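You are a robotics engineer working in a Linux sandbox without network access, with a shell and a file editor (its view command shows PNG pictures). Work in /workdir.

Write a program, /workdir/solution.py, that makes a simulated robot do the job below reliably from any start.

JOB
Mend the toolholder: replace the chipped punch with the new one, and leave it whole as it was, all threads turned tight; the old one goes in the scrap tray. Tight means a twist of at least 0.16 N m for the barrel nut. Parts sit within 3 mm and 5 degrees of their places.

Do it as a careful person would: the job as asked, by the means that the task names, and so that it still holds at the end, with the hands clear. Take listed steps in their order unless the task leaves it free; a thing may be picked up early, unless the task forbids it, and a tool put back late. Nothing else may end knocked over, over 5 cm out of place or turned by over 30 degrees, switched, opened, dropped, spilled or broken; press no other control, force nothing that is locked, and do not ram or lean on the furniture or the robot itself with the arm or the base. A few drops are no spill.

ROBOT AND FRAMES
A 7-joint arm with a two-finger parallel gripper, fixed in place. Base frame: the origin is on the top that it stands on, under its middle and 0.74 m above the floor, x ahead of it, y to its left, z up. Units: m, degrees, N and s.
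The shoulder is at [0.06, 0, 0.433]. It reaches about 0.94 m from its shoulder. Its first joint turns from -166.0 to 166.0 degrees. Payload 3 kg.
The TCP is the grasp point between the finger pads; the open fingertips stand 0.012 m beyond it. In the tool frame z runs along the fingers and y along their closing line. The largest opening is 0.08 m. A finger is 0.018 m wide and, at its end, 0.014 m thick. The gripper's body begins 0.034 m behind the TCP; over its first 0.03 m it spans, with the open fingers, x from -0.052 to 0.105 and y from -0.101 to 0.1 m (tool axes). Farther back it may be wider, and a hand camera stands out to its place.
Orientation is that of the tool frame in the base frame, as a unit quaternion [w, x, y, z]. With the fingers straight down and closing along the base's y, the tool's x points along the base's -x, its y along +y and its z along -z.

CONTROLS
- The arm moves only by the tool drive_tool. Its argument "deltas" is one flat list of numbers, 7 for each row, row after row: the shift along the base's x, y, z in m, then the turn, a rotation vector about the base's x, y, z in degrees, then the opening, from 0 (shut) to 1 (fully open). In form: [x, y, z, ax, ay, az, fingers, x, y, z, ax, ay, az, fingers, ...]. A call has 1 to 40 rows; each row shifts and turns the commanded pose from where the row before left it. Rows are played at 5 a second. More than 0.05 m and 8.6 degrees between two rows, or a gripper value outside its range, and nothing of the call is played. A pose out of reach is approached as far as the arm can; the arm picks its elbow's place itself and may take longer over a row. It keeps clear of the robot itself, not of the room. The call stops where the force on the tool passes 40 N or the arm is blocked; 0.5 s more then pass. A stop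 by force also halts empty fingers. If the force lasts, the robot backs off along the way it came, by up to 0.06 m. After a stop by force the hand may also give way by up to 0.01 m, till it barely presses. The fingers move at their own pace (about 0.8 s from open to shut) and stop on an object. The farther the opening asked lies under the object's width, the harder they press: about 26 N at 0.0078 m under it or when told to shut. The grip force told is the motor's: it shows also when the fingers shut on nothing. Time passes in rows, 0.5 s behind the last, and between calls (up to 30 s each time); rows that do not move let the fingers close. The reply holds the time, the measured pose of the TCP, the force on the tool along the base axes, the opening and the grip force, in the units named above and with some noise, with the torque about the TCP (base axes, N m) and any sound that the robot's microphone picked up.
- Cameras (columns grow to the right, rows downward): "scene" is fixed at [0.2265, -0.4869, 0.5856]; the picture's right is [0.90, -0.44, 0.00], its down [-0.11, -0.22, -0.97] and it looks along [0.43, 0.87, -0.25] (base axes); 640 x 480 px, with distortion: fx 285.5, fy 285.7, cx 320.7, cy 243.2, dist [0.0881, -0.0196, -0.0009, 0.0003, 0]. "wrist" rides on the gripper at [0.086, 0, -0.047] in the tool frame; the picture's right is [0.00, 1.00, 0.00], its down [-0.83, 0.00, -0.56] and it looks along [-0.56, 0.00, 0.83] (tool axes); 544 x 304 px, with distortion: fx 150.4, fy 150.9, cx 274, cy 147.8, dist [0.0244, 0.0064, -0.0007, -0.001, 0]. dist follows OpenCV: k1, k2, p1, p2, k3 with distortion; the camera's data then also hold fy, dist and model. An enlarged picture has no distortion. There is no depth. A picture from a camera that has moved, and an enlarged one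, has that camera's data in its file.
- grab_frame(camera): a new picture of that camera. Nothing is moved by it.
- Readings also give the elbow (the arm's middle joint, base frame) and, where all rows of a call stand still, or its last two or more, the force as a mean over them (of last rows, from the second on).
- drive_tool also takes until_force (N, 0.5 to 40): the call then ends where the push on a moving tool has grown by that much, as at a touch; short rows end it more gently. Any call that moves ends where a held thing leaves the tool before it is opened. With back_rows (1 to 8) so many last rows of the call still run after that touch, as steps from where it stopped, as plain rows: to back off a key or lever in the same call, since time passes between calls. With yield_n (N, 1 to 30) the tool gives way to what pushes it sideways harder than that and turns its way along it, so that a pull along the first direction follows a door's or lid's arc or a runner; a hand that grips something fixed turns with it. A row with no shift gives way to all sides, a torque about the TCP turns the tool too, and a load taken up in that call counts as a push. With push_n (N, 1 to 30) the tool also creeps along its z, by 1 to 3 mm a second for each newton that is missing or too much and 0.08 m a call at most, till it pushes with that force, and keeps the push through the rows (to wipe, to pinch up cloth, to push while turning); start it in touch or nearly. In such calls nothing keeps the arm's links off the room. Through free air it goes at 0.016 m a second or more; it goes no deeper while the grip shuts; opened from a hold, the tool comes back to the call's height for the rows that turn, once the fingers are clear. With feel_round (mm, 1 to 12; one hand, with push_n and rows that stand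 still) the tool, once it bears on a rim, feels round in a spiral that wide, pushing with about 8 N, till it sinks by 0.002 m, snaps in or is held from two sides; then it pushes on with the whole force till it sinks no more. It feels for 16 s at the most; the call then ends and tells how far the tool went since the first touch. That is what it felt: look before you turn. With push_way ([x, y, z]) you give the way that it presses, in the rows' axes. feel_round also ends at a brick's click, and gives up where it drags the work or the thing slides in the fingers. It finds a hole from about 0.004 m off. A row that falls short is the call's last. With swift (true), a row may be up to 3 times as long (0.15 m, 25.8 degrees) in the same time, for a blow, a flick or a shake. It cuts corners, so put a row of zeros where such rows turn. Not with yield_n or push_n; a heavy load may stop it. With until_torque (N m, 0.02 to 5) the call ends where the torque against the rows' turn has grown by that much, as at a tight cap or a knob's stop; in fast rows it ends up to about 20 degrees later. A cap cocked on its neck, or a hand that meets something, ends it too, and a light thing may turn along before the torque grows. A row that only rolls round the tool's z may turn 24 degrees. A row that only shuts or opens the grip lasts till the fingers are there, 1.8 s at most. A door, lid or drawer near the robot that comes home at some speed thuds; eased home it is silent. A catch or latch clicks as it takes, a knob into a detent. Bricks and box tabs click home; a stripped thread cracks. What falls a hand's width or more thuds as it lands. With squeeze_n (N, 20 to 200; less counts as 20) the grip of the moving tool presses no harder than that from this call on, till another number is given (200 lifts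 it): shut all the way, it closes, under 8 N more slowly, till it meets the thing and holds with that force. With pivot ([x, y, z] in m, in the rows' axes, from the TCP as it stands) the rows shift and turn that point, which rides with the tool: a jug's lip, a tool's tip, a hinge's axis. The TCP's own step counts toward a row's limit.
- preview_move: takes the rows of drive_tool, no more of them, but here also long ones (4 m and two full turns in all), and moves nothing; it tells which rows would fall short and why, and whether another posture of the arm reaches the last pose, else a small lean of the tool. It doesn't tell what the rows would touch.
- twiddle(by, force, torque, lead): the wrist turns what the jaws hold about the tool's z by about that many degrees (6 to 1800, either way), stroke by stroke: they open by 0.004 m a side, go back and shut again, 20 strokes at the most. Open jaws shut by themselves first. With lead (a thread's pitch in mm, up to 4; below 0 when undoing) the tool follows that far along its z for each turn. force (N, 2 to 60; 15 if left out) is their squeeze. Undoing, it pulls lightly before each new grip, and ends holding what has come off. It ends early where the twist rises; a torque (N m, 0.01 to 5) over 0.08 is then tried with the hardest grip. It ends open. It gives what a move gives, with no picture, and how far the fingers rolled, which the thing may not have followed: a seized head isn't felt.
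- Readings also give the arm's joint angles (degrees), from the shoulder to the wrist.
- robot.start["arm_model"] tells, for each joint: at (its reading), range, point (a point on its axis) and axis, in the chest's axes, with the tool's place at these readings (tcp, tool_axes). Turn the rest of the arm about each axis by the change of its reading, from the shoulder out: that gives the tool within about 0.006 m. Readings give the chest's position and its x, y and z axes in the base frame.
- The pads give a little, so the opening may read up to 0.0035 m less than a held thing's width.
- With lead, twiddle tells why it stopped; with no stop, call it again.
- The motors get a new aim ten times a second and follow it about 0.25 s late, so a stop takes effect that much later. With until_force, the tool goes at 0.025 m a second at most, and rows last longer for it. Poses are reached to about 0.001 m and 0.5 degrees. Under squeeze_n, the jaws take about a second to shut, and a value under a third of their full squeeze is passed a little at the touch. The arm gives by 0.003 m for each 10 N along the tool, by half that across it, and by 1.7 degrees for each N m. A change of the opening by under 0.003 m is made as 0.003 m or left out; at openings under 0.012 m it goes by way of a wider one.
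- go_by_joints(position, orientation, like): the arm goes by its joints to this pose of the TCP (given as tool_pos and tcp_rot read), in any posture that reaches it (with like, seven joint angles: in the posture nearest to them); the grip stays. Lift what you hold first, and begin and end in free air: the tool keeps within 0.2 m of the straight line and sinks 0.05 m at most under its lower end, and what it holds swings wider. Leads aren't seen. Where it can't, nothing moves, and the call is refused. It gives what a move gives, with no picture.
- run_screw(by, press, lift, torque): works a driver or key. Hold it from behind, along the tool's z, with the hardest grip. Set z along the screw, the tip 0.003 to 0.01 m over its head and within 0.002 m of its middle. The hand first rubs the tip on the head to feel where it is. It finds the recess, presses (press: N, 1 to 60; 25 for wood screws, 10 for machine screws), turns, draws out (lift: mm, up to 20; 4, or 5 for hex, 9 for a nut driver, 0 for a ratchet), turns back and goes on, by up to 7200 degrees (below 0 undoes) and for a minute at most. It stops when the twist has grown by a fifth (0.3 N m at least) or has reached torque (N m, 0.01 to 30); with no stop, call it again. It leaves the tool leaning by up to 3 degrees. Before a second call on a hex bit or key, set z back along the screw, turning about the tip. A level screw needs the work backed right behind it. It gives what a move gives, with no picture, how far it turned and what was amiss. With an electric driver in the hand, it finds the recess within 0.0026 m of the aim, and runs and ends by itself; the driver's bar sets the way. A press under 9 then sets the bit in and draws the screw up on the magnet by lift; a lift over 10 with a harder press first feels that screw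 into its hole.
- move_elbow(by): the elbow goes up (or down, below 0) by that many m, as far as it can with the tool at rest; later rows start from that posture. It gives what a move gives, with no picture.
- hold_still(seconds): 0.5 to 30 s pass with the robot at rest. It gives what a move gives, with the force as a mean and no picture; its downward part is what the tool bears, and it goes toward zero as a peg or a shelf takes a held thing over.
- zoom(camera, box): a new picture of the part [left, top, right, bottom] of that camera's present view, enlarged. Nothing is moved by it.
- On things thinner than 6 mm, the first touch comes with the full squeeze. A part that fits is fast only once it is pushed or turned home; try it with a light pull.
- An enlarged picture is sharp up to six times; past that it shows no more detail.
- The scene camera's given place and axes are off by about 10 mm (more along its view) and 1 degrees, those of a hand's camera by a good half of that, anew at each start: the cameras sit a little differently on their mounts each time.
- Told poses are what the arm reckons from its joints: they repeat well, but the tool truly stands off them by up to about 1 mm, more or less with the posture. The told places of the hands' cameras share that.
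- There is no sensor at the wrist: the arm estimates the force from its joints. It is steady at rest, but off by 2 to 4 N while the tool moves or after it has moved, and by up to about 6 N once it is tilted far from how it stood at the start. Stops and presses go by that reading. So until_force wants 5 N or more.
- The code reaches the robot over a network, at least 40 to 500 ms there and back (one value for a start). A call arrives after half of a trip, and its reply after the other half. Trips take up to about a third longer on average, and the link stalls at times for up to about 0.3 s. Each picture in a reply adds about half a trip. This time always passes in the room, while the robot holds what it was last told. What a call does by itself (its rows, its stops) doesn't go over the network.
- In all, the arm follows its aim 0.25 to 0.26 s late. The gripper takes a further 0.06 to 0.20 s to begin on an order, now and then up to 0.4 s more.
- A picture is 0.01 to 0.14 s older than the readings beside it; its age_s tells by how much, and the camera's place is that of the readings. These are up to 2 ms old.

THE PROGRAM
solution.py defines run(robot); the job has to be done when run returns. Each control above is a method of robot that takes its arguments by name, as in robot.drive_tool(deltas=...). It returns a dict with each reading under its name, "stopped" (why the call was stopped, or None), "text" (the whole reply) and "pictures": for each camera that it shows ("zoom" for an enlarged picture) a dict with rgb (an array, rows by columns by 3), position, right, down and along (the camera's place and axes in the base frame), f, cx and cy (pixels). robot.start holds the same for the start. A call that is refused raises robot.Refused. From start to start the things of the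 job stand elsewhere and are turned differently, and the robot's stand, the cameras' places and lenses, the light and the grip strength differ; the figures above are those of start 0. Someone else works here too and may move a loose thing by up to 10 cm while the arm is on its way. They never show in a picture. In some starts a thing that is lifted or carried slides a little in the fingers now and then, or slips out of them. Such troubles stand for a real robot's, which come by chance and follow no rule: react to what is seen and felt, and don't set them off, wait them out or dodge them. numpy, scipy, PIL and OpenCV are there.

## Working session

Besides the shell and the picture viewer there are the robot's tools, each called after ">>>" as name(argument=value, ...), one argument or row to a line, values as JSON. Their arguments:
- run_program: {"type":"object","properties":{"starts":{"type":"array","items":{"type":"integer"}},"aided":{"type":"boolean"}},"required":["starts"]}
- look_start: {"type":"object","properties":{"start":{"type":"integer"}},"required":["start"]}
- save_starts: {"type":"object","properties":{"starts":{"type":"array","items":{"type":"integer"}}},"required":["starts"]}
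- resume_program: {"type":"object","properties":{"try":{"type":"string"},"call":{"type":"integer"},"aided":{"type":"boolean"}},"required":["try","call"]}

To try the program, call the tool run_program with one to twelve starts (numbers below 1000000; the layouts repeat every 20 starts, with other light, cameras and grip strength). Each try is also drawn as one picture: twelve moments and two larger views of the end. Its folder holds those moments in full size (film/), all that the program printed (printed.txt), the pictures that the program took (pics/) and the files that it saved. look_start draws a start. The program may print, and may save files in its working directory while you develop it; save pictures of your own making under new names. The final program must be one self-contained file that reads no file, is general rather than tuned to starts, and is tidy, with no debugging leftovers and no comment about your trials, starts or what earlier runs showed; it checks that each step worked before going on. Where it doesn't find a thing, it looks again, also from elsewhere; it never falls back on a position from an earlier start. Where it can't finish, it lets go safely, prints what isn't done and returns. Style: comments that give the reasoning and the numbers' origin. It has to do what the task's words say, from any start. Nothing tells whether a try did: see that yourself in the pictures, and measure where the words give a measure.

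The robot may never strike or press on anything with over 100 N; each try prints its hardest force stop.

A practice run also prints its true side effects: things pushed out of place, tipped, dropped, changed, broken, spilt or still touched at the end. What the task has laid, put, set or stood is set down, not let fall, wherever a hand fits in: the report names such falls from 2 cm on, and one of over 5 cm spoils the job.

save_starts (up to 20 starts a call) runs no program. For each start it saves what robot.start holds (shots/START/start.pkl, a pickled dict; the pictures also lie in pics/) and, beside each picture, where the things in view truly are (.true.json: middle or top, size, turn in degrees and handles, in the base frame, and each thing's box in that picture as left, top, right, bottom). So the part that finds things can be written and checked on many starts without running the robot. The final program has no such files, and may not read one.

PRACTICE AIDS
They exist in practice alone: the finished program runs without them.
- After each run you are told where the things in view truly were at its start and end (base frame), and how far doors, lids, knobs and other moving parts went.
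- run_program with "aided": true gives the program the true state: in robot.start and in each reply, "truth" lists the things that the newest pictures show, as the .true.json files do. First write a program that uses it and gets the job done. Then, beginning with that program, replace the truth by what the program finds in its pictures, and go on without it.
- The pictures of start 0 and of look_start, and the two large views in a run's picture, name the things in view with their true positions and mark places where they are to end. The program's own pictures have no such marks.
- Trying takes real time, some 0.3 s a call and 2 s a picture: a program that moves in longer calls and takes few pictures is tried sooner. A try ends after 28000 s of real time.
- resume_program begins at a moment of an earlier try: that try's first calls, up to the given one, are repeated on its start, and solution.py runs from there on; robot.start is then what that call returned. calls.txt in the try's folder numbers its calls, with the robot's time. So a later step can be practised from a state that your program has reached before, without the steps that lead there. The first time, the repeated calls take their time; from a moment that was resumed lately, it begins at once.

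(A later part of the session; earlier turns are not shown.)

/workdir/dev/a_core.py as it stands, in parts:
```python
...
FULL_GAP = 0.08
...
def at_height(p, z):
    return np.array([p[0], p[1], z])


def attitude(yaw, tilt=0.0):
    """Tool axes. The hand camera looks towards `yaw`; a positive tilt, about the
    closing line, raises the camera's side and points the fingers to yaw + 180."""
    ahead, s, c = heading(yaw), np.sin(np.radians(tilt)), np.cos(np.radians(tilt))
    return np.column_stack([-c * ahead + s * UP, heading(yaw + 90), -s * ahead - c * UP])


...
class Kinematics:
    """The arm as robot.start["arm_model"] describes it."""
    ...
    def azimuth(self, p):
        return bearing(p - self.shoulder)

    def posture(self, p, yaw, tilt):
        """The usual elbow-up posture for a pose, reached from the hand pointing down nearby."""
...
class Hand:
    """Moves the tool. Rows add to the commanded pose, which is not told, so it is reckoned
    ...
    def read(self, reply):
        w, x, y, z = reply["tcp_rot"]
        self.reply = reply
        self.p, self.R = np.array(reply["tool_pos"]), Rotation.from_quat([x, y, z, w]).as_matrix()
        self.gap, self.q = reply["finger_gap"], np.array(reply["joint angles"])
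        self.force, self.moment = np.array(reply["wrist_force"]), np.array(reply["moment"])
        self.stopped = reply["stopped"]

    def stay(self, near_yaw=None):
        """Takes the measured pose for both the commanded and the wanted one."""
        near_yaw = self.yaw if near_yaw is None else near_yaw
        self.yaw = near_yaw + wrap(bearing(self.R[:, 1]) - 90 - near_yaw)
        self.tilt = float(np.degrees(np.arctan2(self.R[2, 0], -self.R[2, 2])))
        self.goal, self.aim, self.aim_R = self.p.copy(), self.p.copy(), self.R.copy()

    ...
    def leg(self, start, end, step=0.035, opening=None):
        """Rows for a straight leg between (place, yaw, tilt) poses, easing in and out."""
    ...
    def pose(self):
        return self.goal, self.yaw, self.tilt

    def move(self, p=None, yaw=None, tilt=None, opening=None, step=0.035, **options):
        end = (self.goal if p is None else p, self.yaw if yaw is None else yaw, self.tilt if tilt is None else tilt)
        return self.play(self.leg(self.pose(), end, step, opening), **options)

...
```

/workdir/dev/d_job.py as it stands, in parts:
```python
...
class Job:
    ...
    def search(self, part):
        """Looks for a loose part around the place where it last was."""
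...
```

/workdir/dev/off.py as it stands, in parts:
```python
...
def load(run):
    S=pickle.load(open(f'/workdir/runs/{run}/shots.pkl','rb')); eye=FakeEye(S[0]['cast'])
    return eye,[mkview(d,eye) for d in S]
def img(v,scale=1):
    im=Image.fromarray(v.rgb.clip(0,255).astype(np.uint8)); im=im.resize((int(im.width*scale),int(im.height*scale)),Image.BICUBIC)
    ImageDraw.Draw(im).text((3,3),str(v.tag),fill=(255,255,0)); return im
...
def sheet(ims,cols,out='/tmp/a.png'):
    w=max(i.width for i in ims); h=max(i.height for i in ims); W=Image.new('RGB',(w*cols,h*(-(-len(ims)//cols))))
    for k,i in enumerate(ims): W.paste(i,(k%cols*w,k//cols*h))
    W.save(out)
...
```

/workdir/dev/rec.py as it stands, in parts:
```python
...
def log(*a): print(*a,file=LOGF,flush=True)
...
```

```bash
cd /workdir
for s in 14 15 16 28 29; do echo == $s; tail -8 runs/020_start$s/log.txt | cut -c1-190; done; for s in 19 26; do echo == $s; tail -3 runs/020_start$s/log.txt | cut -c1-190; done; grep -E "MOVED|SOUND|STOP" runs/020_*/log.txt | cut -c10-220 | head -30
```

```text
== 14
157 282.1 held stripper spring foot [-13.7964   0.1453  13.131 ] change [ 0.0167  0.515  -0.6327  0.1982] like 0.91 0.6548 gap 0.0254
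          truth stripper spring [0.219, 0.552, 0.133] tilt 0 yaw 54.0
159 285.7 held stripper spring foot [-13.4524   0.149   13.0352] change [ 0.3441  0.0037 -0.0958  0.0661] like 0.86 0.631 gap 0.0254
162 293.4 touch stripper spring [-0.0623 -0.5189  0.5693] stopped in row 8: the force on the tool changed by [0.7 1.6 2.8]
          truth stripper spring [0.219, 0.551, 0.065] tilt 0 yaw 55.0
166 299.3 fitted stripper spring [-0.1232 -0.3698  0.2404] like 0.66
          truth stripper nose [0.07, 0.511, 0.011] tilt 0 yaw 35.0
168 301.8 sight stripper nose [ 0.0696  0.5102 -0.0003] moved [-0.1722  0.0176 -0.2812] like 0.88
== 15
134 263.8 fitted new punch [-0.0195  0.328  -0.2499] like 0.75
          truth punch collar [0.204, 0.517, 0.007] tilt 0 yaw 55.0
136 271.9 sight punch collar [ 0.2037  0.5169 -0.0004] moved [-0.0172  0.0935 -0.3973] like 0.75
139 276.5 gripped punch collar 0.0293 43.3 [ 0.0264 -0.3995  0.    ]
140 278.2 lifted punch collar True None 0.0293 [-0.1  1.8 -2.1]
          truth punch collar [0.203, 0.517, 0.037] tilt 0 yaw 55.0
141 278.2 held punch collar foot [-11.3105   0.0868  11.7175] change [-0.2593 -0.1715  0.1431  0.0537] like 0.74 0.6851 gap 0.0293
      STOP {'t': 280.7, 'n': 142} stopped in row 5: the held thing left the tool; the commanded pose is now the measured one 0.0 [0.2046, 0.5161, 0.135]
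== 16
163 318.9 touch stripper spring [-0.7602  0.3058 -0.4342] stopped in row 9: the force on the tool changed by [1.1 1.1 0.5]
          truth stripper spring [0.183, 0.587, 0.065] tilt 0 yaw 106.0
167 324.9 fitted stripper spring [-0.7382  0.1543 -0.0344] like 0.70
          truth stripper nose [0.065, 0.586, 0.011] tilt 0 yaw -15.0
169 332.2 sight stripper nose [ 0.0642  0.5857 -0.0005] moved [-0.0701 -0.3951 -0.4914] like 0.85
172 336.8 gripped stripper nose 0.0194 23.5 [-0.3497 -0.0613  0.1   ]
      STOP {'t': 338.4, 'n': 173} stopped in row 5: the held thing left the tool; the commanded pose is now the measured one 0.0 [0.0641, 0.5852, 0.0489]
173 338.4 lifted stripper nose False stopped in row 5: the held thing left the tool; th 0 [ 0.4  1.2 -0.9]
== 28
          truth barrel nut [0.02, 0.533, 0.041] tilt 0 yaw -124.0
 54 107.1 held barrel nut foot [-1.6488 -0.1075 50.8305] change [-0.0424  0.0178 -0.0521  0.1686] like 0.79 0.5991 gap 0.0417
 57 111.8 touch barrel nut [ 0.1991  0.092  -0.2424] stopped in row 7: the force on the tool changed by [ 0.3  0.9 -1.9]
          truth barrel nut [0.02, 0.533, 0.029] tilt 0 yaw -124.0
 60 114.1 sight barrel nut [ 0.02    0.5326 -0.0004] moved [ 0.7271  0.3278 -0.3548] like 0.83
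 64 121.8 gripped stripper nose 0.0193 39.5 [ 0.0103 -0.3998  0.2   ]
      STOP {'t': 123.6, 'n': 65} stopped in row 7: the held thing left the tool; the commanded pose is now the measured one 0.0 [0.2194, 0.622, 0.1424]
 65 123.6 lifted stripper nose False stopped in row 7: the held thing left the tool; th 0 [-1.   1.6 -1.5]
== 29
146 269.1 touch punch collar [ 0.2229 -0.3593 -0.8174] stopped in row 9: the force on the tool changed by [-1.2 -0.9 -0.4]
          truth punch collar [0.22, 0.622, 0.046] tilt 0 yaw -104.0
150 274.6 fitted punch collar [ 0.2424  0.2325 -0.2966] like 0.55
          truth stripper spring [0.22, 0.522, 0.012] tilt 0 yaw -145.0
153 285.8 sight stripper spring [0.22   0.522  0.0002] moved [ 0.1226 -0.1032  0.1751] like 0.93
156 290.1 gripped stripper spring 0.0252 33.2 [-0.273  -0.1811  0.    ]
      STOP {'t': 291.7, 'n': 157} stopped in row 5: the held thing left the tool; the commanded pose is now the measured one 0.0 [0.2197, 0.5223, 0.0495]
157 291.7 lifted stripper spring False stopped in row 5: the held thing left the tool; th 0 [1.4 0.  0.7]
== 19
          truth punch collar [0.184, 0.587, 0.128] tilt 0 yaw 24.0
143 311.6 held punch collar foot [-11.9803   0.039   11.7875] change [-0.1238  0.0289  0.0593  0.0312] like 0.76 0.6648 gap 0.0294
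146 321.9 touch punch collar [-0.0634 -0.1059 -0.5067] stopped in row 8: the force on the tool changed by [-0.2  0.6 -1. ]
== 26
          truth punch collar [0.29, 0.552, 0.129] tilt 0 yaw 44.0
147 249.2 held punch collar foot [-12.3941   0.0002  11.8015] change [-0.1132 -0.0003  0.0824 -0.0642] like 0.77 0.6095 gap 0.0294
150 257.7 touch punch collar [ 0.4802 -0.0996 -0.3093] stopped in row 8: the force on the tool changed by [ 1.4 -0.6  3.5]
start15/log.txt:      STOP {'t': 280.7, 'n': 142} stopped in row 5: the held thing left the tool; the commanded pose is now the measured one 0.0 [0.2046, 0.5161, 0.135]
start16/log.txt:      STOP {'t': 338.4, 'n': 173} stopped in row 5: the held thing left the tool; the commanded pose is now the measured one 0.0 [0.0641, 0.5852, 0.0489]
start24/log.txt:      STOP {'t': 454.9, 'n': 247} stopped in row 4: the force on the tool passed its limit at 40 N (the readings are from after the stop); the commanded pose is now the measured one 0.0416 [0.183
start28/log.txt:      STOP {'t': 123.6, 'n': 65} stopped in row 7: the held thing left the tool; the commanded pose is now the measured one 0.0 [0.2194, 0.622, 0.1424]
start29/log.txt:      STOP {'t': 291.7, 'n': 157} stopped in row 5: the held thing left the tool; the commanded pose is now the measured one 0.0 [0.2197, 0.5223, 0.0495]
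```

```bash
cd /workdir && cat > /tmp/held.py <<'E'
import sys,re,glob
for f in sorted(glob.glob(f'/workdir/runs/{sys.argv[1]}_*/log.txt')):
  o=[]; last=''
  for l in open(f):
    if 'truth' in l: last=l
    m=re.search(r'held (.*) foot.*change \[(.*)\] like (\S+)',l)
    if not m: continue
    c=[float(x) for x in m.group(2).split()]; t=re.search(r'tilt (\S+)',last)
    if max(abs(c[0]),abs(c[2]))>1.6 or abs(c[3])>1.5 or float(m.group(3))<.5 or (t and t.group(1) not in '01' and 'chipped' not in l): o.append('%s %s %s %s t%s'%(l.split()[0],m.group(1)[:3]+m.group(1).split()[-1],[round(x,1) for x in c],m.group(3),t and t.group(1)))
  print(f.split('/')[-2],' | '.join(o))
E
python3 /tmp/held.py 020; cat runs/020_start28/calls.txt | tail -4 | cut -c1-300
```

```text
020_start12 52 barnut [-0.9, 0.1, 2.4, 0.2] 0.69 t0 | 108 chipunch [-1.4, -0.5, 1.3, -0.2] 0.48 t0 | 110 chipunch [2.0, -0.1, -1.2, -0.0] 0.63 t66
020_start13 
020_start14 66 strnose [-1.7, 0.3, 0.8, 0.2] 0.75 t0 | 109 chipunch [1.3, 0.0, -1.6, 0.3] 0.71 t0
020_start15 
020_start16 66 strnose [-1.8, 0.2, 0.9, 0.0] 0.76 t0
020_start17 
020_start18 199 strnose [0.3, 0.0, 2.0, 0.0] 0.74 t0
020_start19 52 barnut [-0.5, -0.2, -1.8, 0.3] 0.76 t0
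020_start24 108 chipunch [1.6, -0.1, -0.7, -0.1] 0.65 t0 | 110 chipunch [-0.1, 0.0, 0.1, -0.1] 0.42 t60
020_start26 
020_start28 52 barnut [-2.3, -0.6, 1.1, 0.3] 0.82 t0
020_start29 
63 120.6 s drive_tool
64 121.8 s drive_tool
65 123.6 s drive_tool
66 123.6 s grab_frame
```

```bash
cd /workdir && tail -4 runs/020_start14/calls.txt; tail -3 runs/020_start19/calls.txt; tail -3 runs/020_start26/calls.txt; grep parking runs/020_start14/log.txt;  grep -A12 -B6 "force on the tool passed" runs/020_start24/log.txt | cut -c1-200; cat > solution.py <<'E'
def run(robot):
    s=robot.start
    print({k:s[k] for k in ('tool_pos','tcp_rot','joint angles','elbow','stopped')}, s['text'][:400])
E
```

```text
166 299.3 s zoom
167 301.8 s drive_tool
168 301.8 s zoom
169 302.0 s grab_frame
147 323.6 s drive_tool
148 325.9 s drive_tool
149 326.8 s grab_frame
151 258.7 s drive_tool
152 260.7 s drive_tool
153 260.9 s grab_frame
 24  41.4 parking punch collar [0.219 0.461 0.   ] (0.016928932188134533, -39.999999999999986, 45)
 24  41.4 parking stripper spring [0.149 0.481 0.   ] (0.019159647626081508, 200.0, 45)
 24  41.4 parking stripper nose [0.069 0.511 0.   ] (0.0325, 140.0, 0)
 24  41.4 parking barrel nut [-0.011  0.501  0.   ] (0.02680599342826333, 140.0, 0)
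219 407.1 tighten 108.6 0.23 [ 3.   5.5 -8.3] None
232 422.8 tighten 308.6 0.08 [2.  0.7 0.7] None
235 429.3 tighten 488.6 0.07 [ 2.3 -3.5  2.3] None
238 436.2 tighten 668.6 0.01 [0.7 0.9 0. ] None
241 442.7 tighten 848.6 0 [ 1.4 -0.3 -2. ] None
244 449.3 tighten 1029 0.09 [ 0.1 -4.3  0.1] None
      STOP {'t': 454.9, 'n': 247} stopped in row 4: the force on the tool passed its limit at 40 N (the readings are from after the stop); the commanded pose is now the measured one 0.0416 [0.1833, 0.
247 454.9 tighten 1081 0.35 [ 1.7 -2.1 -1. ] stopped in row 4: the force on the tool passed its
259 465.1 twist 1105 0.2 0.6917 [0.97 0.95 0.6  0.5  0.71 0.71 0.8  0.55 0.4  0.61 0.83 0.67]
          truth barrel nut [0.184, 0.516, 0.06] tilt 0 yaw 175.0
263 469.8 fitted barrel nut [-0.141   0.1156 -0.0384] like 0.76
```

>>> resume_program(
  try="020_start14",
  call=167,
)

```text
start 14: the program ran to its end; ended at 302 s after 0 calls; force stops 0; side effects: none; picture: runs/021_start14/film.png
truly, at the start (base frame, m): new punch middle [0.23, 0.665, 0.05], turned 64.0 degrees; stripper nose middle [0.219, 0.552, 0.088], turned 45.0 degrees; barrel nut middle [0.219, 0.552, 0.06], turned 45.0 degrees; chipped punch middle [0.219, 0.552, 0.071], turned 45.0 degrees; unit scrap top [0.417, 0.685, 0.004], turned 41.0 degrees; punch plate middle [-0.127, 0.255, 0.011], turned 45.0 degrees; leaflet middle [-0.021, 0.682, 0.133], turned 45.0 degrees; screw shank middle [-0.226, 0.29, 0.024], turned 45.0 degrees; guide bush middle [-0.067, 0.194, 0.012], turned 45.0 degrees
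truly, at the end (base frame, m): new punch middle [0.219, 0.552, 0.071], turned 64.0 degrees; punch collar middle [0.219, 0.552, 0.046], turned 166.0 degrees; stripper spring middle [0.219, 0.551, 0.065], turned 55.0 degrees; stripper nose middle [0.07, 0.511, 0.011], turned 35.0 degrees; barrel nut middle [-0.01, 0.501, 0.029], turned 166.0 degrees; chipped punch middle [0.424, 0.688, 0.011], turned 120.0 degrees; unit scrap top [0.417, 0.685, 0.004], turned 41.0 degrees; leaflet middle [-0.021, 0.682, 0.133], turned 45.0 degrees; punch block middle [0.24, 0.687, 0.011], turned 64.0 degrees; guide bush middle [-0.067, 0.194, 0.012], turned 45.0 degrees; punch plate middle [-0.127, 0.255, 0.011], turned 45.0 degrees; scrap tray middle [0.417, 0.685, 0.014], turned 41.0 degrees; guide bush middle [-0.113, 0.148, 0.012], turned 45.0 degrees; screw shank middle [-0.226, 0.29, 0.024], turned 45.0 degrees
{'tool_pos': [0.1349, 0.4401, 0.1878], 'tcp_rot': [-0.001, 0.574, 0.819, 0.0], 'joint angles': [142.4, 23.7, -55.4, 144.5, 44.1, 28.7, 119.2], 'elbow': [-0.0331, 0.157, 0.704], 'stopped': None} clock: 301.8
tool_pos: [0.1349, 0.4401, 0.1878]
tcp_rot: [-0.001, 0.574, 0.819, 0.0]
wrist_force: [0.5, 0.0, 1.1]
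moment: [0.34, 0.08, -0.2]
finger_gap: 0.0363
grip_force: 0.1
joint angles: [142.4, 23.7, -55.4, 144.5, 44.1, 28.7, 119.2]
elbow: [-0.0331, 0.157, 0.704]
out of reach, approached as far as the arm can: row 8 (row 8: the arm would meet the robot's body; short by 0.011 m and 0.0 degrees)
```

>>> resume_program(
  try="020_start19",
  call=148,
)

```text
start 19: the program ran to its end; ended at 326 s after 0 calls; force stops 0; side effects: none; picture: runs/022_start19/film.png
truly, at the start (base frame, m): new punch middle [0.285, 0.754, 0.05], turned 41.0 degrees; stripper nose middle [0.184, 0.587, 0.088], turned 45.0 degrees; barrel nut middle [0.184, 0.587, 0.06], turned 45.0 degrees; chipped punch middle [0.184, 0.587, 0.071], turned 45.0 degrees; unit scrap top [0.342, 0.614, 0.004], turned 57.0 degrees; scrap tray middle [0.342, 0.614, 0.014], turned 57.0 degrees
truly, at the end (base frame, m): new punch middle [0.183, 0.587, 0.071], turned 41.0 degrees; punch collar middle [0.183, 0.587, 0.046], turned 25.0 degrees; stripper spring middle [0.185, 0.487, 0.012], turned -85.0 degrees; stripper nose middle [0.105, 0.616, 0.011], turned -45.0 degrees; barrel nut middle [-0.025, 0.507, 0.029], turned -137.0 degrees; chipped punch middle [0.341, 0.61, 0.011], turned 154.0 degrees; unit scrap top [0.342, 0.614, 0.004], turned 57.0 degrees; scrap tray middle [0.342, 0.614, 0.014], turned 57.0 degrees; leaflet middle [0.098, 0.81, 0.133], turned 37.0 degrees; punch block middle [0.303, 0.769, 0.011], turned 41.0 degrees
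{'tool_pos': [0.1836, 0.5863, 0.1431], 'tcp_rot': [-0.332, 0.458, 0.802, 0.191], 'joint angles': [27.6, 61.4, 38.0, 100.3, -137.2, -15.7, -116.8], 'elbow': [0.3099, 0.1881, 0.527], 'stopped': None} clock: 325.9
tool_pos: [0.1836, 0.5863, 0.1431]
tcp_rot: [-0.332, 0.458, 0.802, 0.191]
wrist_force: [1.2, 0.2, -2.3]
moment: [0.18, 0.2, 0.04]
finger_gap: 0.0464
grip_force: 0.2
joint angles: [27.6, 61.4, 38.0, 100.3, -137.2, -15.7, -116.8]
elbow: [0.3099, 0.1881, 0.527]
joints allow a turn about the tool's z of: [270.0, -110.0]
chest position: [0.0, 0.0, 0.433]
chest axes: [[1.0, 0.0, 0.0], [0.0,
```

```bash
cd /workdir && cat > /tmp/t7.py <<'E'
exec(open('/workdir/dev/off.py').read())
K=Kinematics(pickle.load(open('/workdir/shots/19/start.pkl','rb'))); print(K.low,K.high)
p=np.array([.184,.587,.055]); az=K.azimuth(p)
for t in (45,):
  for d in range(-160,220,20):
    q,m=K.posture(p,az+d,t); print(t,d,q.round(),round(m))
E
python3 /tmp/t7.py; cat > dev/e10.py <<'E'
def run(robot):
    robot.start.setdefault('pictures',{})
    h=Hand(robot); print(h.q,h.yaw,h.tilt)
    def pre(poses):
        rows,p,R=[],h.aim,h.aim_R
        for p1,yaw,tilt,o in poses:
            R1=attitude(yaw,tilt); rows+=[*(p1-p),*Rotation.from_matrix(R1@R.T).as_rotvec(degrees=True),o/FULL_GAP]; p,R=p1,R1
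        r=robot.preview_move(deltas=[float(v) for v in rows]); print(len(poses),{k:v for k,v in r.items() if k!='pictures'})
    end=(np.array([.07,.511,.053]),140,0) if h.tilt<20 else (h.goal,h.yaw,0)
    pre(h.leg(h.pose(),(at_height(end[0],h.goal[2]),*end[1:])))
    r=robot.move_elbow(by=0.3); print(r['clock'],r['joint angles'],r['tool_pos'],r['text'][-300:]); h.read(r); h.stay()
    pre(h.leg(h.pose(),(at_height(end[0],h.goal[2]),*end[1:])))
    h.move(at_height(end[0],h.goal[2]),*end[1:]); print(h.q,h.p,{k:v for k,v in h.reply.items() if k not in('pictures','text')})
E
cat dev/a_core.py dev/e10.py > solution.py
```

```text
[-164.  -99. -164.    6. -164.  -33. -209.] [164.  99. 164. 174. 164. 179. 119.]
45 -160 [ 99.  50. -21. 113. 143.  34.  35.] 21
45 -140 [ 90.  49. -16. 113. 119.  41.  33.] 45
45 -120 [ 73.  49.  -1. 109.  90.  41.  33.] 50
45 -100 [ 58.  53.  12. 103.  57.  43.  38.] 46
45 -80 [59. 57. 10. 94. 40. 57. 38.] 42
45 -60 [62. 62.  9. 81. 27. 71. 33.] 37
45 -40 [67. 68.  6. 68. 17. 84. 25.] 31
45 -20 [72. 74.  3. 56.  8. 94. 14.] 25
45 0 [78. 76.  1. 50. -1. 98.  0.] 23
45 20 [ 83.  74.  -2.  56. -10.  94. -13.] 25
45 40 [ 88.  68.  -4.  68. -19.  84. -24.] 31
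45 60 [ 93.  62.  -7.  81. -28.  71. -32.] 37
45 80 [ 97.  57. -10.  94. -40.  57. -38.] 42
45 100 [101.  53. -15. 103. -55.  42. -39.] 46
45 120 [105.  52. -22. 109. -75.  27. -35.] 47
45 140 [ 108.   54.  -29.  108. -109.   15.  -16.] 45
45 160 [  69.   48.   10.  112. -143.   29.  -26.] 21
45 180 [  19.   73.   50.  114. -158.   34.  -76.] 6
45 200 [  10.   86.   54.  108. -150.   18. -115.] 13
```

>>> resume_program(
  try="020_start14",
  call=167,
)

```text
start 14: the program ran to its end; ended at 310 s after 4 calls; force stops 0; side effects: none; picture: runs/023_start14/film.png
truly, at the start (base frame, m): new punch middle [0.23, 0.665, 0.05], turned 64.0 degrees; stripper nose middle [0.219, 0.552, 0.088], turned 45.0 degrees; barrel nut middle [0.219, 0.552, 0.06], turned 45.0 degrees; chipped punch middle [0.219, 0.552, 0.071], turned 45.0 degrees; unit scrap top [0.417, 0.685, 0.004], turned 41.0 degrees; punch plate middle [-0.127, 0.255, 0.011], turned 45.0 degrees; leaflet middle [-0.021, 0.682, 0.133], turned 45.0 degrees; screw shank middle [-0.226, 0.29, 0.024], turned 45.0 degrees; guide bush middle [-0.067, 0.194, 0.012], turned 45.0 degrees
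truly, at the end (base frame, m): new punch middle [0.219, 0.552, 0.071], turned 64.0 degrees; punch collar middle [0.219, 0.552, 0.046], turned 166.0 degrees; stripper spring middle [0.219, 0.551, 0.065], turned 55.0 degrees; stripper nose middle [0.07, 0.511, 0.011], turned 35.0 degrees; barrel nut middle [-0.01, 0.501, 0.029], turned 166.0 degrees; chipped punch middle [0.424, 0.688, 0.011], turned 120.0 degrees; unit scrap top [0.417, 0.685, 0.004], turned 41.0 degrees; leaflet middle [-0.021, 0.682, 0.133], turned 45.0 degrees; punch block middle [0.24, 0.687, 0.011], turned 64.0 degrees; punch plate middle [-0.127, 0.255, 0.011], turned 45.0 degrees; guide bush middle [-0.067, 0.194, 0.012], turned 45.0 degrees; screw shank middle [-0.226, 0.29, 0.024], turned 45.0 degrees; scrap tray middle [0.417, 0.685, 0.014], turned 41.0 degrees
[142.4  23.7 -55.4 144.5  44.1  28.7 119.2] -70.04969271444705 0.09382825947793512
31 {'stopped': None, 'text': 'every row is in reach', 'every row is in reach': ''}
302.7 [142.4, 23.7, -55.5, 144.5, 44.0, 28.8, 119.2] [0.1352, 0.4402, 0.1878] 0.08, -0.21]
finger_gap: 0.0363
grip_force: 0.0
joint angles: [142.4, 23.7, -55.5, 144.5, 44.0, 28.8, 119.2]
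elbow: [-0.0328, 0.158, 0.7028]
out of reach, approached as far as the arm can: row 1
chest position: [-0.0001, -0.0001, 0.433]
chest axes: [[1.0, 0.0, 0.0], [0.0, 1.0, 0.0], [0.0, 0.0, 1.0]]
31 {'stopped': None, 'text': 'every row is in reach', 'every row is in reach': ''}
[104.1  19.8 -14.1 135.1  10.8  26.  -59. ] [0.071  0.5098 0.1868] {'stopped': None, 'clock': 309.6, 'tool_pos': [0.071, 0.5098, 0.1868], 'tcp_rot': [0.0, 0.94, -0.342, 0.0], 'wrist_force': [0.7, -1.0, 2.0], 'moment': [0.36, 0.0, -0.02], 'finger_gap': 0.0363, 'grip_force': 0.0, 'joint angles': [104.1, 19.8, -14.1, 135.1, 10.8, 26.0, -59.0], 'elbow': [0.0352, 0.1819, 0.703], "joints allow a turn about the tool's z of": [130.0, -200.0], 'chest position': [-0.0001, -0.0001, 0.433], 'chest axes': [[1.0, 0.0, 0.0], [0.0, 1.0, 0.0], [0.0, 0.0, 1.0]]}
```

>>> resume_program(
  try="020_start19",
  call=148,
)

```text
start 19: the program ran to its end; ended at 332 s after 4 calls; force stops 0; side effects: none; picture: runs/024_start19/film.png
truly, at the start (base frame, m): new punch middle [0.285, 0.754, 0.05], turned 41.0 degrees; stripper nose middle [0.184, 0.587, 0.088], turned 45.0 degrees; barrel nut middle [0.184, 0.587, 0.06], turned 45.0 degrees; chipped punch middle [0.184, 0.587, 0.071], turned 45.0 degrees; unit scrap top [0.342, 0.614, 0.004], turned 57.0 degrees; scrap tray middle [0.342, 0.614, 0.014], turned 57.0 degrees
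truly, at the end (base frame, m): new punch middle [0.183, 0.587, 0.071], turned 41.0 degrees; punch collar middle [0.183, 0.587, 0.046], turned 25.0 degrees; stripper spring middle [0.185, 0.487, 0.012], turned -85.0 degrees; stripper nose middle [0.105, 0.616, 0.011], turned -45.0 degrees; barrel nut middle [-0.025, 0.507, 0.029], turned -137.0 degrees; chipped punch middle [0.341, 0.61, 0.011], turned 154.0 degrees; unit scrap top [0.342, 0.614, 0.004], turned 57.0 degrees; scrap tray middle [0.342, 0.614, 0.014], turned 57.0 degrees; leaflet middle [0.098, 0.81, 0.133], turned 37.0 degrees; punch block middle [0.303, 0.769, 0.011], turned 41.0 degrees
[  27.6   61.4   38.   100.3 -137.2  -15.7 -116.8] 300.48748789162164 45.04948419299299
9 {'stopped': None, 'text': 'would fall short: row 6, 7, 8 (row 6: joint 5, 6 at its end (1 is at the shoulder); short by 0.001 m and 6.0 degrees; another posture of the arm reaches the last pose)', 'would fall short': 'row 6, 7, 8 (row 6: joint 5, 6 at its end (1 is at the shoulder); short by 0.001 m and 6.0 degrees; another posture of the arm reaches the last pose)'}
328.6 [45.9, 52.4, 14.0, 109.2, -89.5, -29.8, -153.1] [0.1835, 0.5864, 0.1428] , 0.09, 0.1]
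finger_gap: 0.0464
grip_force: 0.1
joint angles: [45.9, 52.4, 14.0, 109.2, -89.5, -29.8, -153.1]
elbow: [0.2541, 0.2289, 0.5629]
out of reach, approached as far as the arm can: row 1
chest position: [0.0, 0.0, 0.433]
chest axes: [[1.0, 0.0001, 0.0], [-0.0001, 1.0, 0.0], [0.0, 0.0, 1.0]]
9 {'stopped': None, 'text': 'would fall short: row 6, 7, 8 (row 6: joint 5, 6 at its end (1 is at the shoulder); short by 0.001 m and 6.0 degrees; another posture of the arm reaches the last pose)', 'would fall short': 'row 6, 7, 8 (row 6: joint 5, 6 at its end (1 is at the shoulder); short by 0.001 m and 6.0 degrees; another posture of the arm reaches the last pose)'}
[  65.    52.1    7.8   83.2 -163.   -32.9  -64.4] [0.1829 0.5855 0.1422] {'stopped': None, 'clock': 331.5, 'tool_pos': [0.1829, 0.5855, 0.1422], 'tcp_rot': [-0.15, 0.491, 0.854, 0.09], 'wrist_force': [1.2, 1.0, -1.9], 'moment': [-0.05, 0.1, 0.0], 'finger_gap': 0.0464, 'grip_force': 0.0, 'joint angles': [65.0, 52.1, 7.8, 83.2, -163.0, -32.9, -64.4], 'elbow': [0.1759, 0.276, 0.563], 'out of reach, approached as far as the arm can': 'row 6 (row 6: joint 5, 6 at its end (1 is at the shoulder); short by 0.001 m and 6.0 degrees)', "joints allow a turn about the tool's z of": [190.0, -140.0], 'chest position': [0.0, 0.0, 0.433], 'chest axes': [[1.0, 0.0, 0.0], [0.0, 1.0, 0.0], [0.0, 0.0, 1.0]]}
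```

```bash
cd /workdir
grep -E "held|touch" runs/020_start18/log.txt | cut -c1-150 | sed -e 's/stopped in row.*//' | tail -22; echo; grep -E "tighten|twist" runs/020_start17/log.txt | cut -c1-170;  grep -E "tighten|twist" runs/020_start18/log.txt | cut -c1-170; grep -c touch runs/020_start17/log.txt
```

```text
131 267.9 held new punch foot [-0.176   0.0454 56.4654] change [-0.0537  0.0003  0.0443 -0.0471] like 0.74 0.7663 gap 0.0114
133 272.2 touch new punch [ 0.0277 -0.3588  5.536 ] 
136 276.8 held new punch foot [-0.2432  0.0378 56.5029] change [-0.0673 -0.0076  0.0376 -0.0198] like 0.73 0.7549 gap 0.0114
138 280.8 touch new punch [0.2562 0.0911 7.5988] 
141 285.4 held new punch foot [-0.291   0.0549 56.5422] change [-0.0477  0.0171  0.0392 -0.0432] like 0.72 0.7689 gap 0.0114
143 289.4 touch new punch [-0.1022 -0.1802  6.6603] 
146 294.0 held new punch foot [-0.3095  0.0653 56.5691] change [-0.0185  0.0104  0.0269 -0.038 ] like 0.73 0.784 gap 0.0114
148 298.2 touch new punch [ 0.1615 -0.2243  6.6339] 
151 302.7 held new punch foot [-0.3417  0.0507 56.5937] change [-0.0321 -0.0147  0.0246 -0.0329] like 0.73 0.7747 gap 0.0114
154 309.4 touch new punch [-0.3975  0.4453 -0.5901] 
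165 326.3 held punch collar foot [-11.8164   0.0861  11.4265] change [-0.5432 -0.8587  0.0747  0.129 ] like 0.68 0.6975 gap 0.0293
167 332.9 held punch collar foot [-11.7869   0.0522  11.4562] change [ 0.0295 -0.0339  0.0297  0.0386] like 0.74 0.7437 gap 0.0293
170 342.8 touch punch collar [ 0.0355  0.5955 -0.1359] 
181 361.6 held stripper spring foot [-13.2708   0.0828  13.0806] change [ 0.2028 -0.1451 -0.0343  0.1462] like 0.84 0.6873 gap 0.0255
183 366.4 held stripper spring foot [-13.6298   0.1066  13.2756] change [-0.359   0.0238  0.195   0.0174] like 0.79 0.6743 gap 0.0255
186 375.4 touch stripper spring [-0.2006  0.8535 -0.1256] 
197 393.8 held stripper nose foot [-0.0523  0.0649 18.876 ] change [-0.2583 -0.0489  0.4757  0.182 ] like 0.77 0.6309 gap 0.0194
199 398.3 held stripper nose foot [ 0.2152  0.0858 20.8958] change [0.2675 0.021  2.0198 0.045 ] like 0.74 0.6466 gap 0.0194
202 406.4 touch stripper nose [-0.0562  1.2384 -0.0948] 
213 422.5 held barrel nut foot [-0.2259 -0.0086 49.6918] change [-0.5339  0.2262  0.0918  0.1538] like 0.83 0.7254 gap 0.0418
215 427.4 held barrel nut foot [-0.2216 -0.0081 49.7265] change [ 0.0042  0.0006  0.0347 -0.0156] like 0.82 0.7483 gap 0.0418
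218 437.1 touch barrel nut [-0.1047  0.0461  0.1731] 

196 413.4 tighten 109.1 0.08 [-1.7  1.9 -4.5] None
209 430.8 tighten 309.1 -0.16 [ 0.3 -0.7 -1.1] None
212 437.8 tighten 489.1 -0.17 [-1.1 -0.1 -0.2] None
215 446.1 tighten 669.1 -0.17 [-0.4  0.4 -0.6] None
218 453.1 tighten 849.1 -0.11 [ 1.5 -0.4 -1.7] None
221 460.1 tighten 1029 -0.18 [-0.5 -0.8 -2.7] None
224 466.3 tighten 1073 0.14 [-2.9  0.3 -1.6] stopped in row 4: the torque grew by the amount as
228 470.4 twist 1081 0.026 0.105 [0.14 0.03 0.03 0.22]
229 471.6 tighten 1093 -0.15 [ 0.7 -1.7  1.2] stopped in row 2: the torque grew by the amount as
233 475.6 twist 1101 0.026 0.0825 [-0.01  0.09  0.13  0.12]
234 476.9 tighten 1125 -0.2 [ 1.9 -3.6  0.4] stopped in row 3: the torque grew by the amount as
238 481.2 twist 1133 0.026 -0.0125 [ 0.02 -0.09 -0.05  0.07]
239 482.4 tighten 1147 -0.26 [0.7 0.1 0.8] stopped in row 3: the torque grew by the amount as
243 486.5 twist 1155 0.026 0.0525 [-0.05 -0.01  0.11  0.16]
244 487.7 tighten 1165 -0.24 [-1.5  1.3  0.2] stopped in row 2: the torque grew by the amount as
248 491.8 twist 1173 0.026 0.0875 [0.01 0.1  0.1  0.14]
249 493.1 tighten 1195 -0.11 [ 2.  -0.6 -1.6] stopped in row 2: the torque grew by the amount as
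253 497.1 twist 1203 0.026 0.1075 [0.13 0.18 0.03 0.09]
256 503.3 tighten 1211 -0.16 [-1.2 -2.2 -1.6] stopped in row 2: the torque grew by the amount as
260 507.4 twist 1219 0.026 0.075 [0.06 0.18 0.05 0.01]
261 508.6 tighten 1236 -0.06 [-1.3 -0.7  0.1] stopped in row 3: the torque grew by the amount as
265 512.7 twist 1244 0.026 0.0525 [0.04 0.03 0.08 0.06]
266 513.9 tighten 1258 -0.03 [ 0.9  0.1 -0.3] stopped in row 3: the torque grew by the amount as
270 517.9 twist 1266 0.026 0.0575 [-0.04 -0.03  0.15  0.15]
271 519.1 tighten 1279 0.02 [-0.6 -3.7 -0.4] stopped in row 3: the torque grew by the amount as
283 531.3 twist 1303 0.026 0.2167 [0.24 0.19 0.07 0.12 0.2  0.17 0.06 0.21 0.43 0.37 0.17 0.37]
284 532.5 tighten 1314 0.02 [-2.3 -1.  -0.6] stopped in row 2: the torque grew by the amount as
288 536.6 twist 1322 0.026 0.1 [0.18 0.08 0.   0.14]
289 537.9 tighten 1340 0.03 [ 0.1  0.  -0.8] stopped in row 3: the torque grew by the amount as
293 542.0 twist 1348 0.026 -0.02 [ 0.08 -0.05 -0.13  0.02]
294 543.2 tighten 1363 -0.18 [-3.1 -2.5  0. ] stopped in row 2: the torque grew by the amount as
306 555.5 twist 1387 0.026 0.2475 [0.16 0.09 0.09 0.27 0.13 0.09 0.38 0.6  0.25 0.33 0.16 0.42]
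219 438.9 tighten 76.65 -0.18 [-0.5  0.9 -1.5] None
232 456.8 tighten 276.6 0.1 [-0.8 -2.6  3.7] None
236 461.0 twist 284.6 -0.027 -0.1425 [-0.01 -0.16 -0.28 -0.12]
239 468.8 tighten 464.6 -0.18 [-2.6  3.8  1.8] None
242 477.0 tighten 644.6 -0.05 [1.  4.  2.1] None
245 484.7 tighten 824.6 -0.11 [1.6 1.  0.9] None
248 492.2 tighten 1005 -0.17 [2.  0.7 0.4] None
251 498.6 tighten 1086 -0.11 [-5.6  0.1  0. ] stopped in row 5: the torque grew by the amount as
255 502.8 twist 1094 -0.027 0.0725 [0.05 0.06 0.07 0.11]
256 504.1 tighten 1114 -0.16 [-1.3 -1.2  1.8] stopped in row 3: the torque grew by the amount as
268 516.7 twist 1138 -0.027 0.2292 [0.19 0.17 0.06 0.07 0.16 0.19 0.27 0.29 0.24 0.5  0.46 0.15]
10
```

```bash
cd /workdir && cat > /tmp/res.py <<'E'
import sys,re,glob,numpy as np
for f in sorted(sum([glob.glob(f'/workdir/runs/{a}_*/log.txt') for a in sys.argv[1:]],[])):
  o=[]; seen=False; h=''
  for l in open(f):
    if ' holder ' in l: h=re.search(r'\[(.*?)\]',l).group(1).split()[:2]
    if 'new punch' in l and 'sight' in l: seen=True
    m=re.search(r'(touch|fitted) (.*?) \[(.*?)\]',l)
    if m and seen:
      c=[float(x) for x in m.group(3).split()]; o.append('%s%s %.1f,%.1f%s'%(m.group(1)[0],m.group(2).split()[-1][:2],c[0],c[1],'!' if c[2]>2 else ''))
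  print(f.split('/')[-2][9:],*h,'|',' '.join(o))
E
python3 /tmp/res.py 020
```

```text
12 0.2183 0.5527 | tpu 0.3,0.0 fpu 0.3,0.4 tco 0.1,0.0 fco 0.5,0.1 tsp -0.2,0.0 fsp 0.3,-0.2 tno 0.6,-0.3 fno 0.1,0.1 tnu 0.1,0.3! tnu -0.2,0.4 fnu -0.3,0.3
13 0.2542 0.5874 | tpu 0.2,0.5! tpu -0.9,-0.3 fpu -0.6,-0.2 tco 0.4,-0.2 fco 0.2,-0.4 tsp 0.5,0.5 fsp 0.6,0.5 tno -0.0,0.4 fno 0.2,0.1 tnu -0.2,0.1 fnu 0.1,0.4
14 0.219 0.551 | tpu 0.3,-0.2 fpu 0.4,0.3 tco -0.1,0.2 fco -0.3,0.1 tsp -0.1,-0.5 fsp -0.1,-0.4
15 0.1842 0.5869 | tpu 0.3,0.5 fpu -0.0,0.3
16 0.1837 0.5866 | tpu -0.5,0.6 fpu -0.3,0.1 tco 0.0,0.4 fco 0.3,0.3 tsp -0.8,0.3 fsp -0.7,0.2
17 0.2186 0.622 | tpu -0.8,1.6 fpu 0.2,-0.0 tco 0.5,-0.2 fco 0.3,0.4 tsp 0.1,0.4 fsp -0.0,0.4 tno -0.1,0.6 fno -0.2,0.5 tnu -0.3,0.4 fnu 0.1,0.3
18 0.184 0.5868 | tpu -0.5,-0.1! tpu 0.0,-0.4! tpu 0.3,0.1! tpu -0.1,-0.2! tpu 0.2,-0.2! tpu -0.4,0.4 fpu -0.2,-0.4 tco 0.0,0.6 fco -0.1,0.5 tsp -0.2,0.9 fsp -0.2,0.8 tno -0.1,1.2 fno -0.1,0.1 tnu -0.1,0.0 fnu 0.1,-0.0
19 0.1838 0.5871 | tpu -0.5,0.5 fpu 0.0,0.1 tco -0.1,-0.1
24 0.1832 0.5168 | tpu -0.0,0.0! tpu 0.2,-0.7! tpu -0.5,-0.6! tpu 0.6,-0.0! tpu 0.0,0.2! tpu -0.1,-0.2 fpu -0.0,-0.4 tco 0.1,0.2 fco 0.3,0.2 tsp 0.0,0.1 fsp -0.0,-0.2 tno -0.3,0.7 fno -0.2,0.5 tnu -0.3,0.3 fnu -0.1,0.1
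26 0.2895 0.5512 | tpu -0.7,0.6! tpu -0.6,-0.0 fpu -0.4,0.2 tco 0.5,-0.1
28 0.2193 0.6223 | 
29 0.2194 0.6218 | tpu 0.1,0.4 fpu -0.0,0.4 tco 0.2,-0.4 fco 0.2,0.2
```

```bash
cd /workdir
cat > /tmp/t8.py <<'E'
exec(open('/workdir/dev/off.py').read())
ims=[]
for s in (14,):
    eye,V=load(f'020_start{s}'); ims+=[img(v,1.2) for v in V if v.tag=='pan'][1:]
for s in (14,10):
    ims.append(Image.fromarray(pickle.load(open(f'/workdir/shots/{s}/start.pkl','rb'))['pictures']['scene']['rgb']).crop((0,40,640,405)))
sheet(ims,2)
E
python3 /tmp/t8.py
```

```text
(no output)
```

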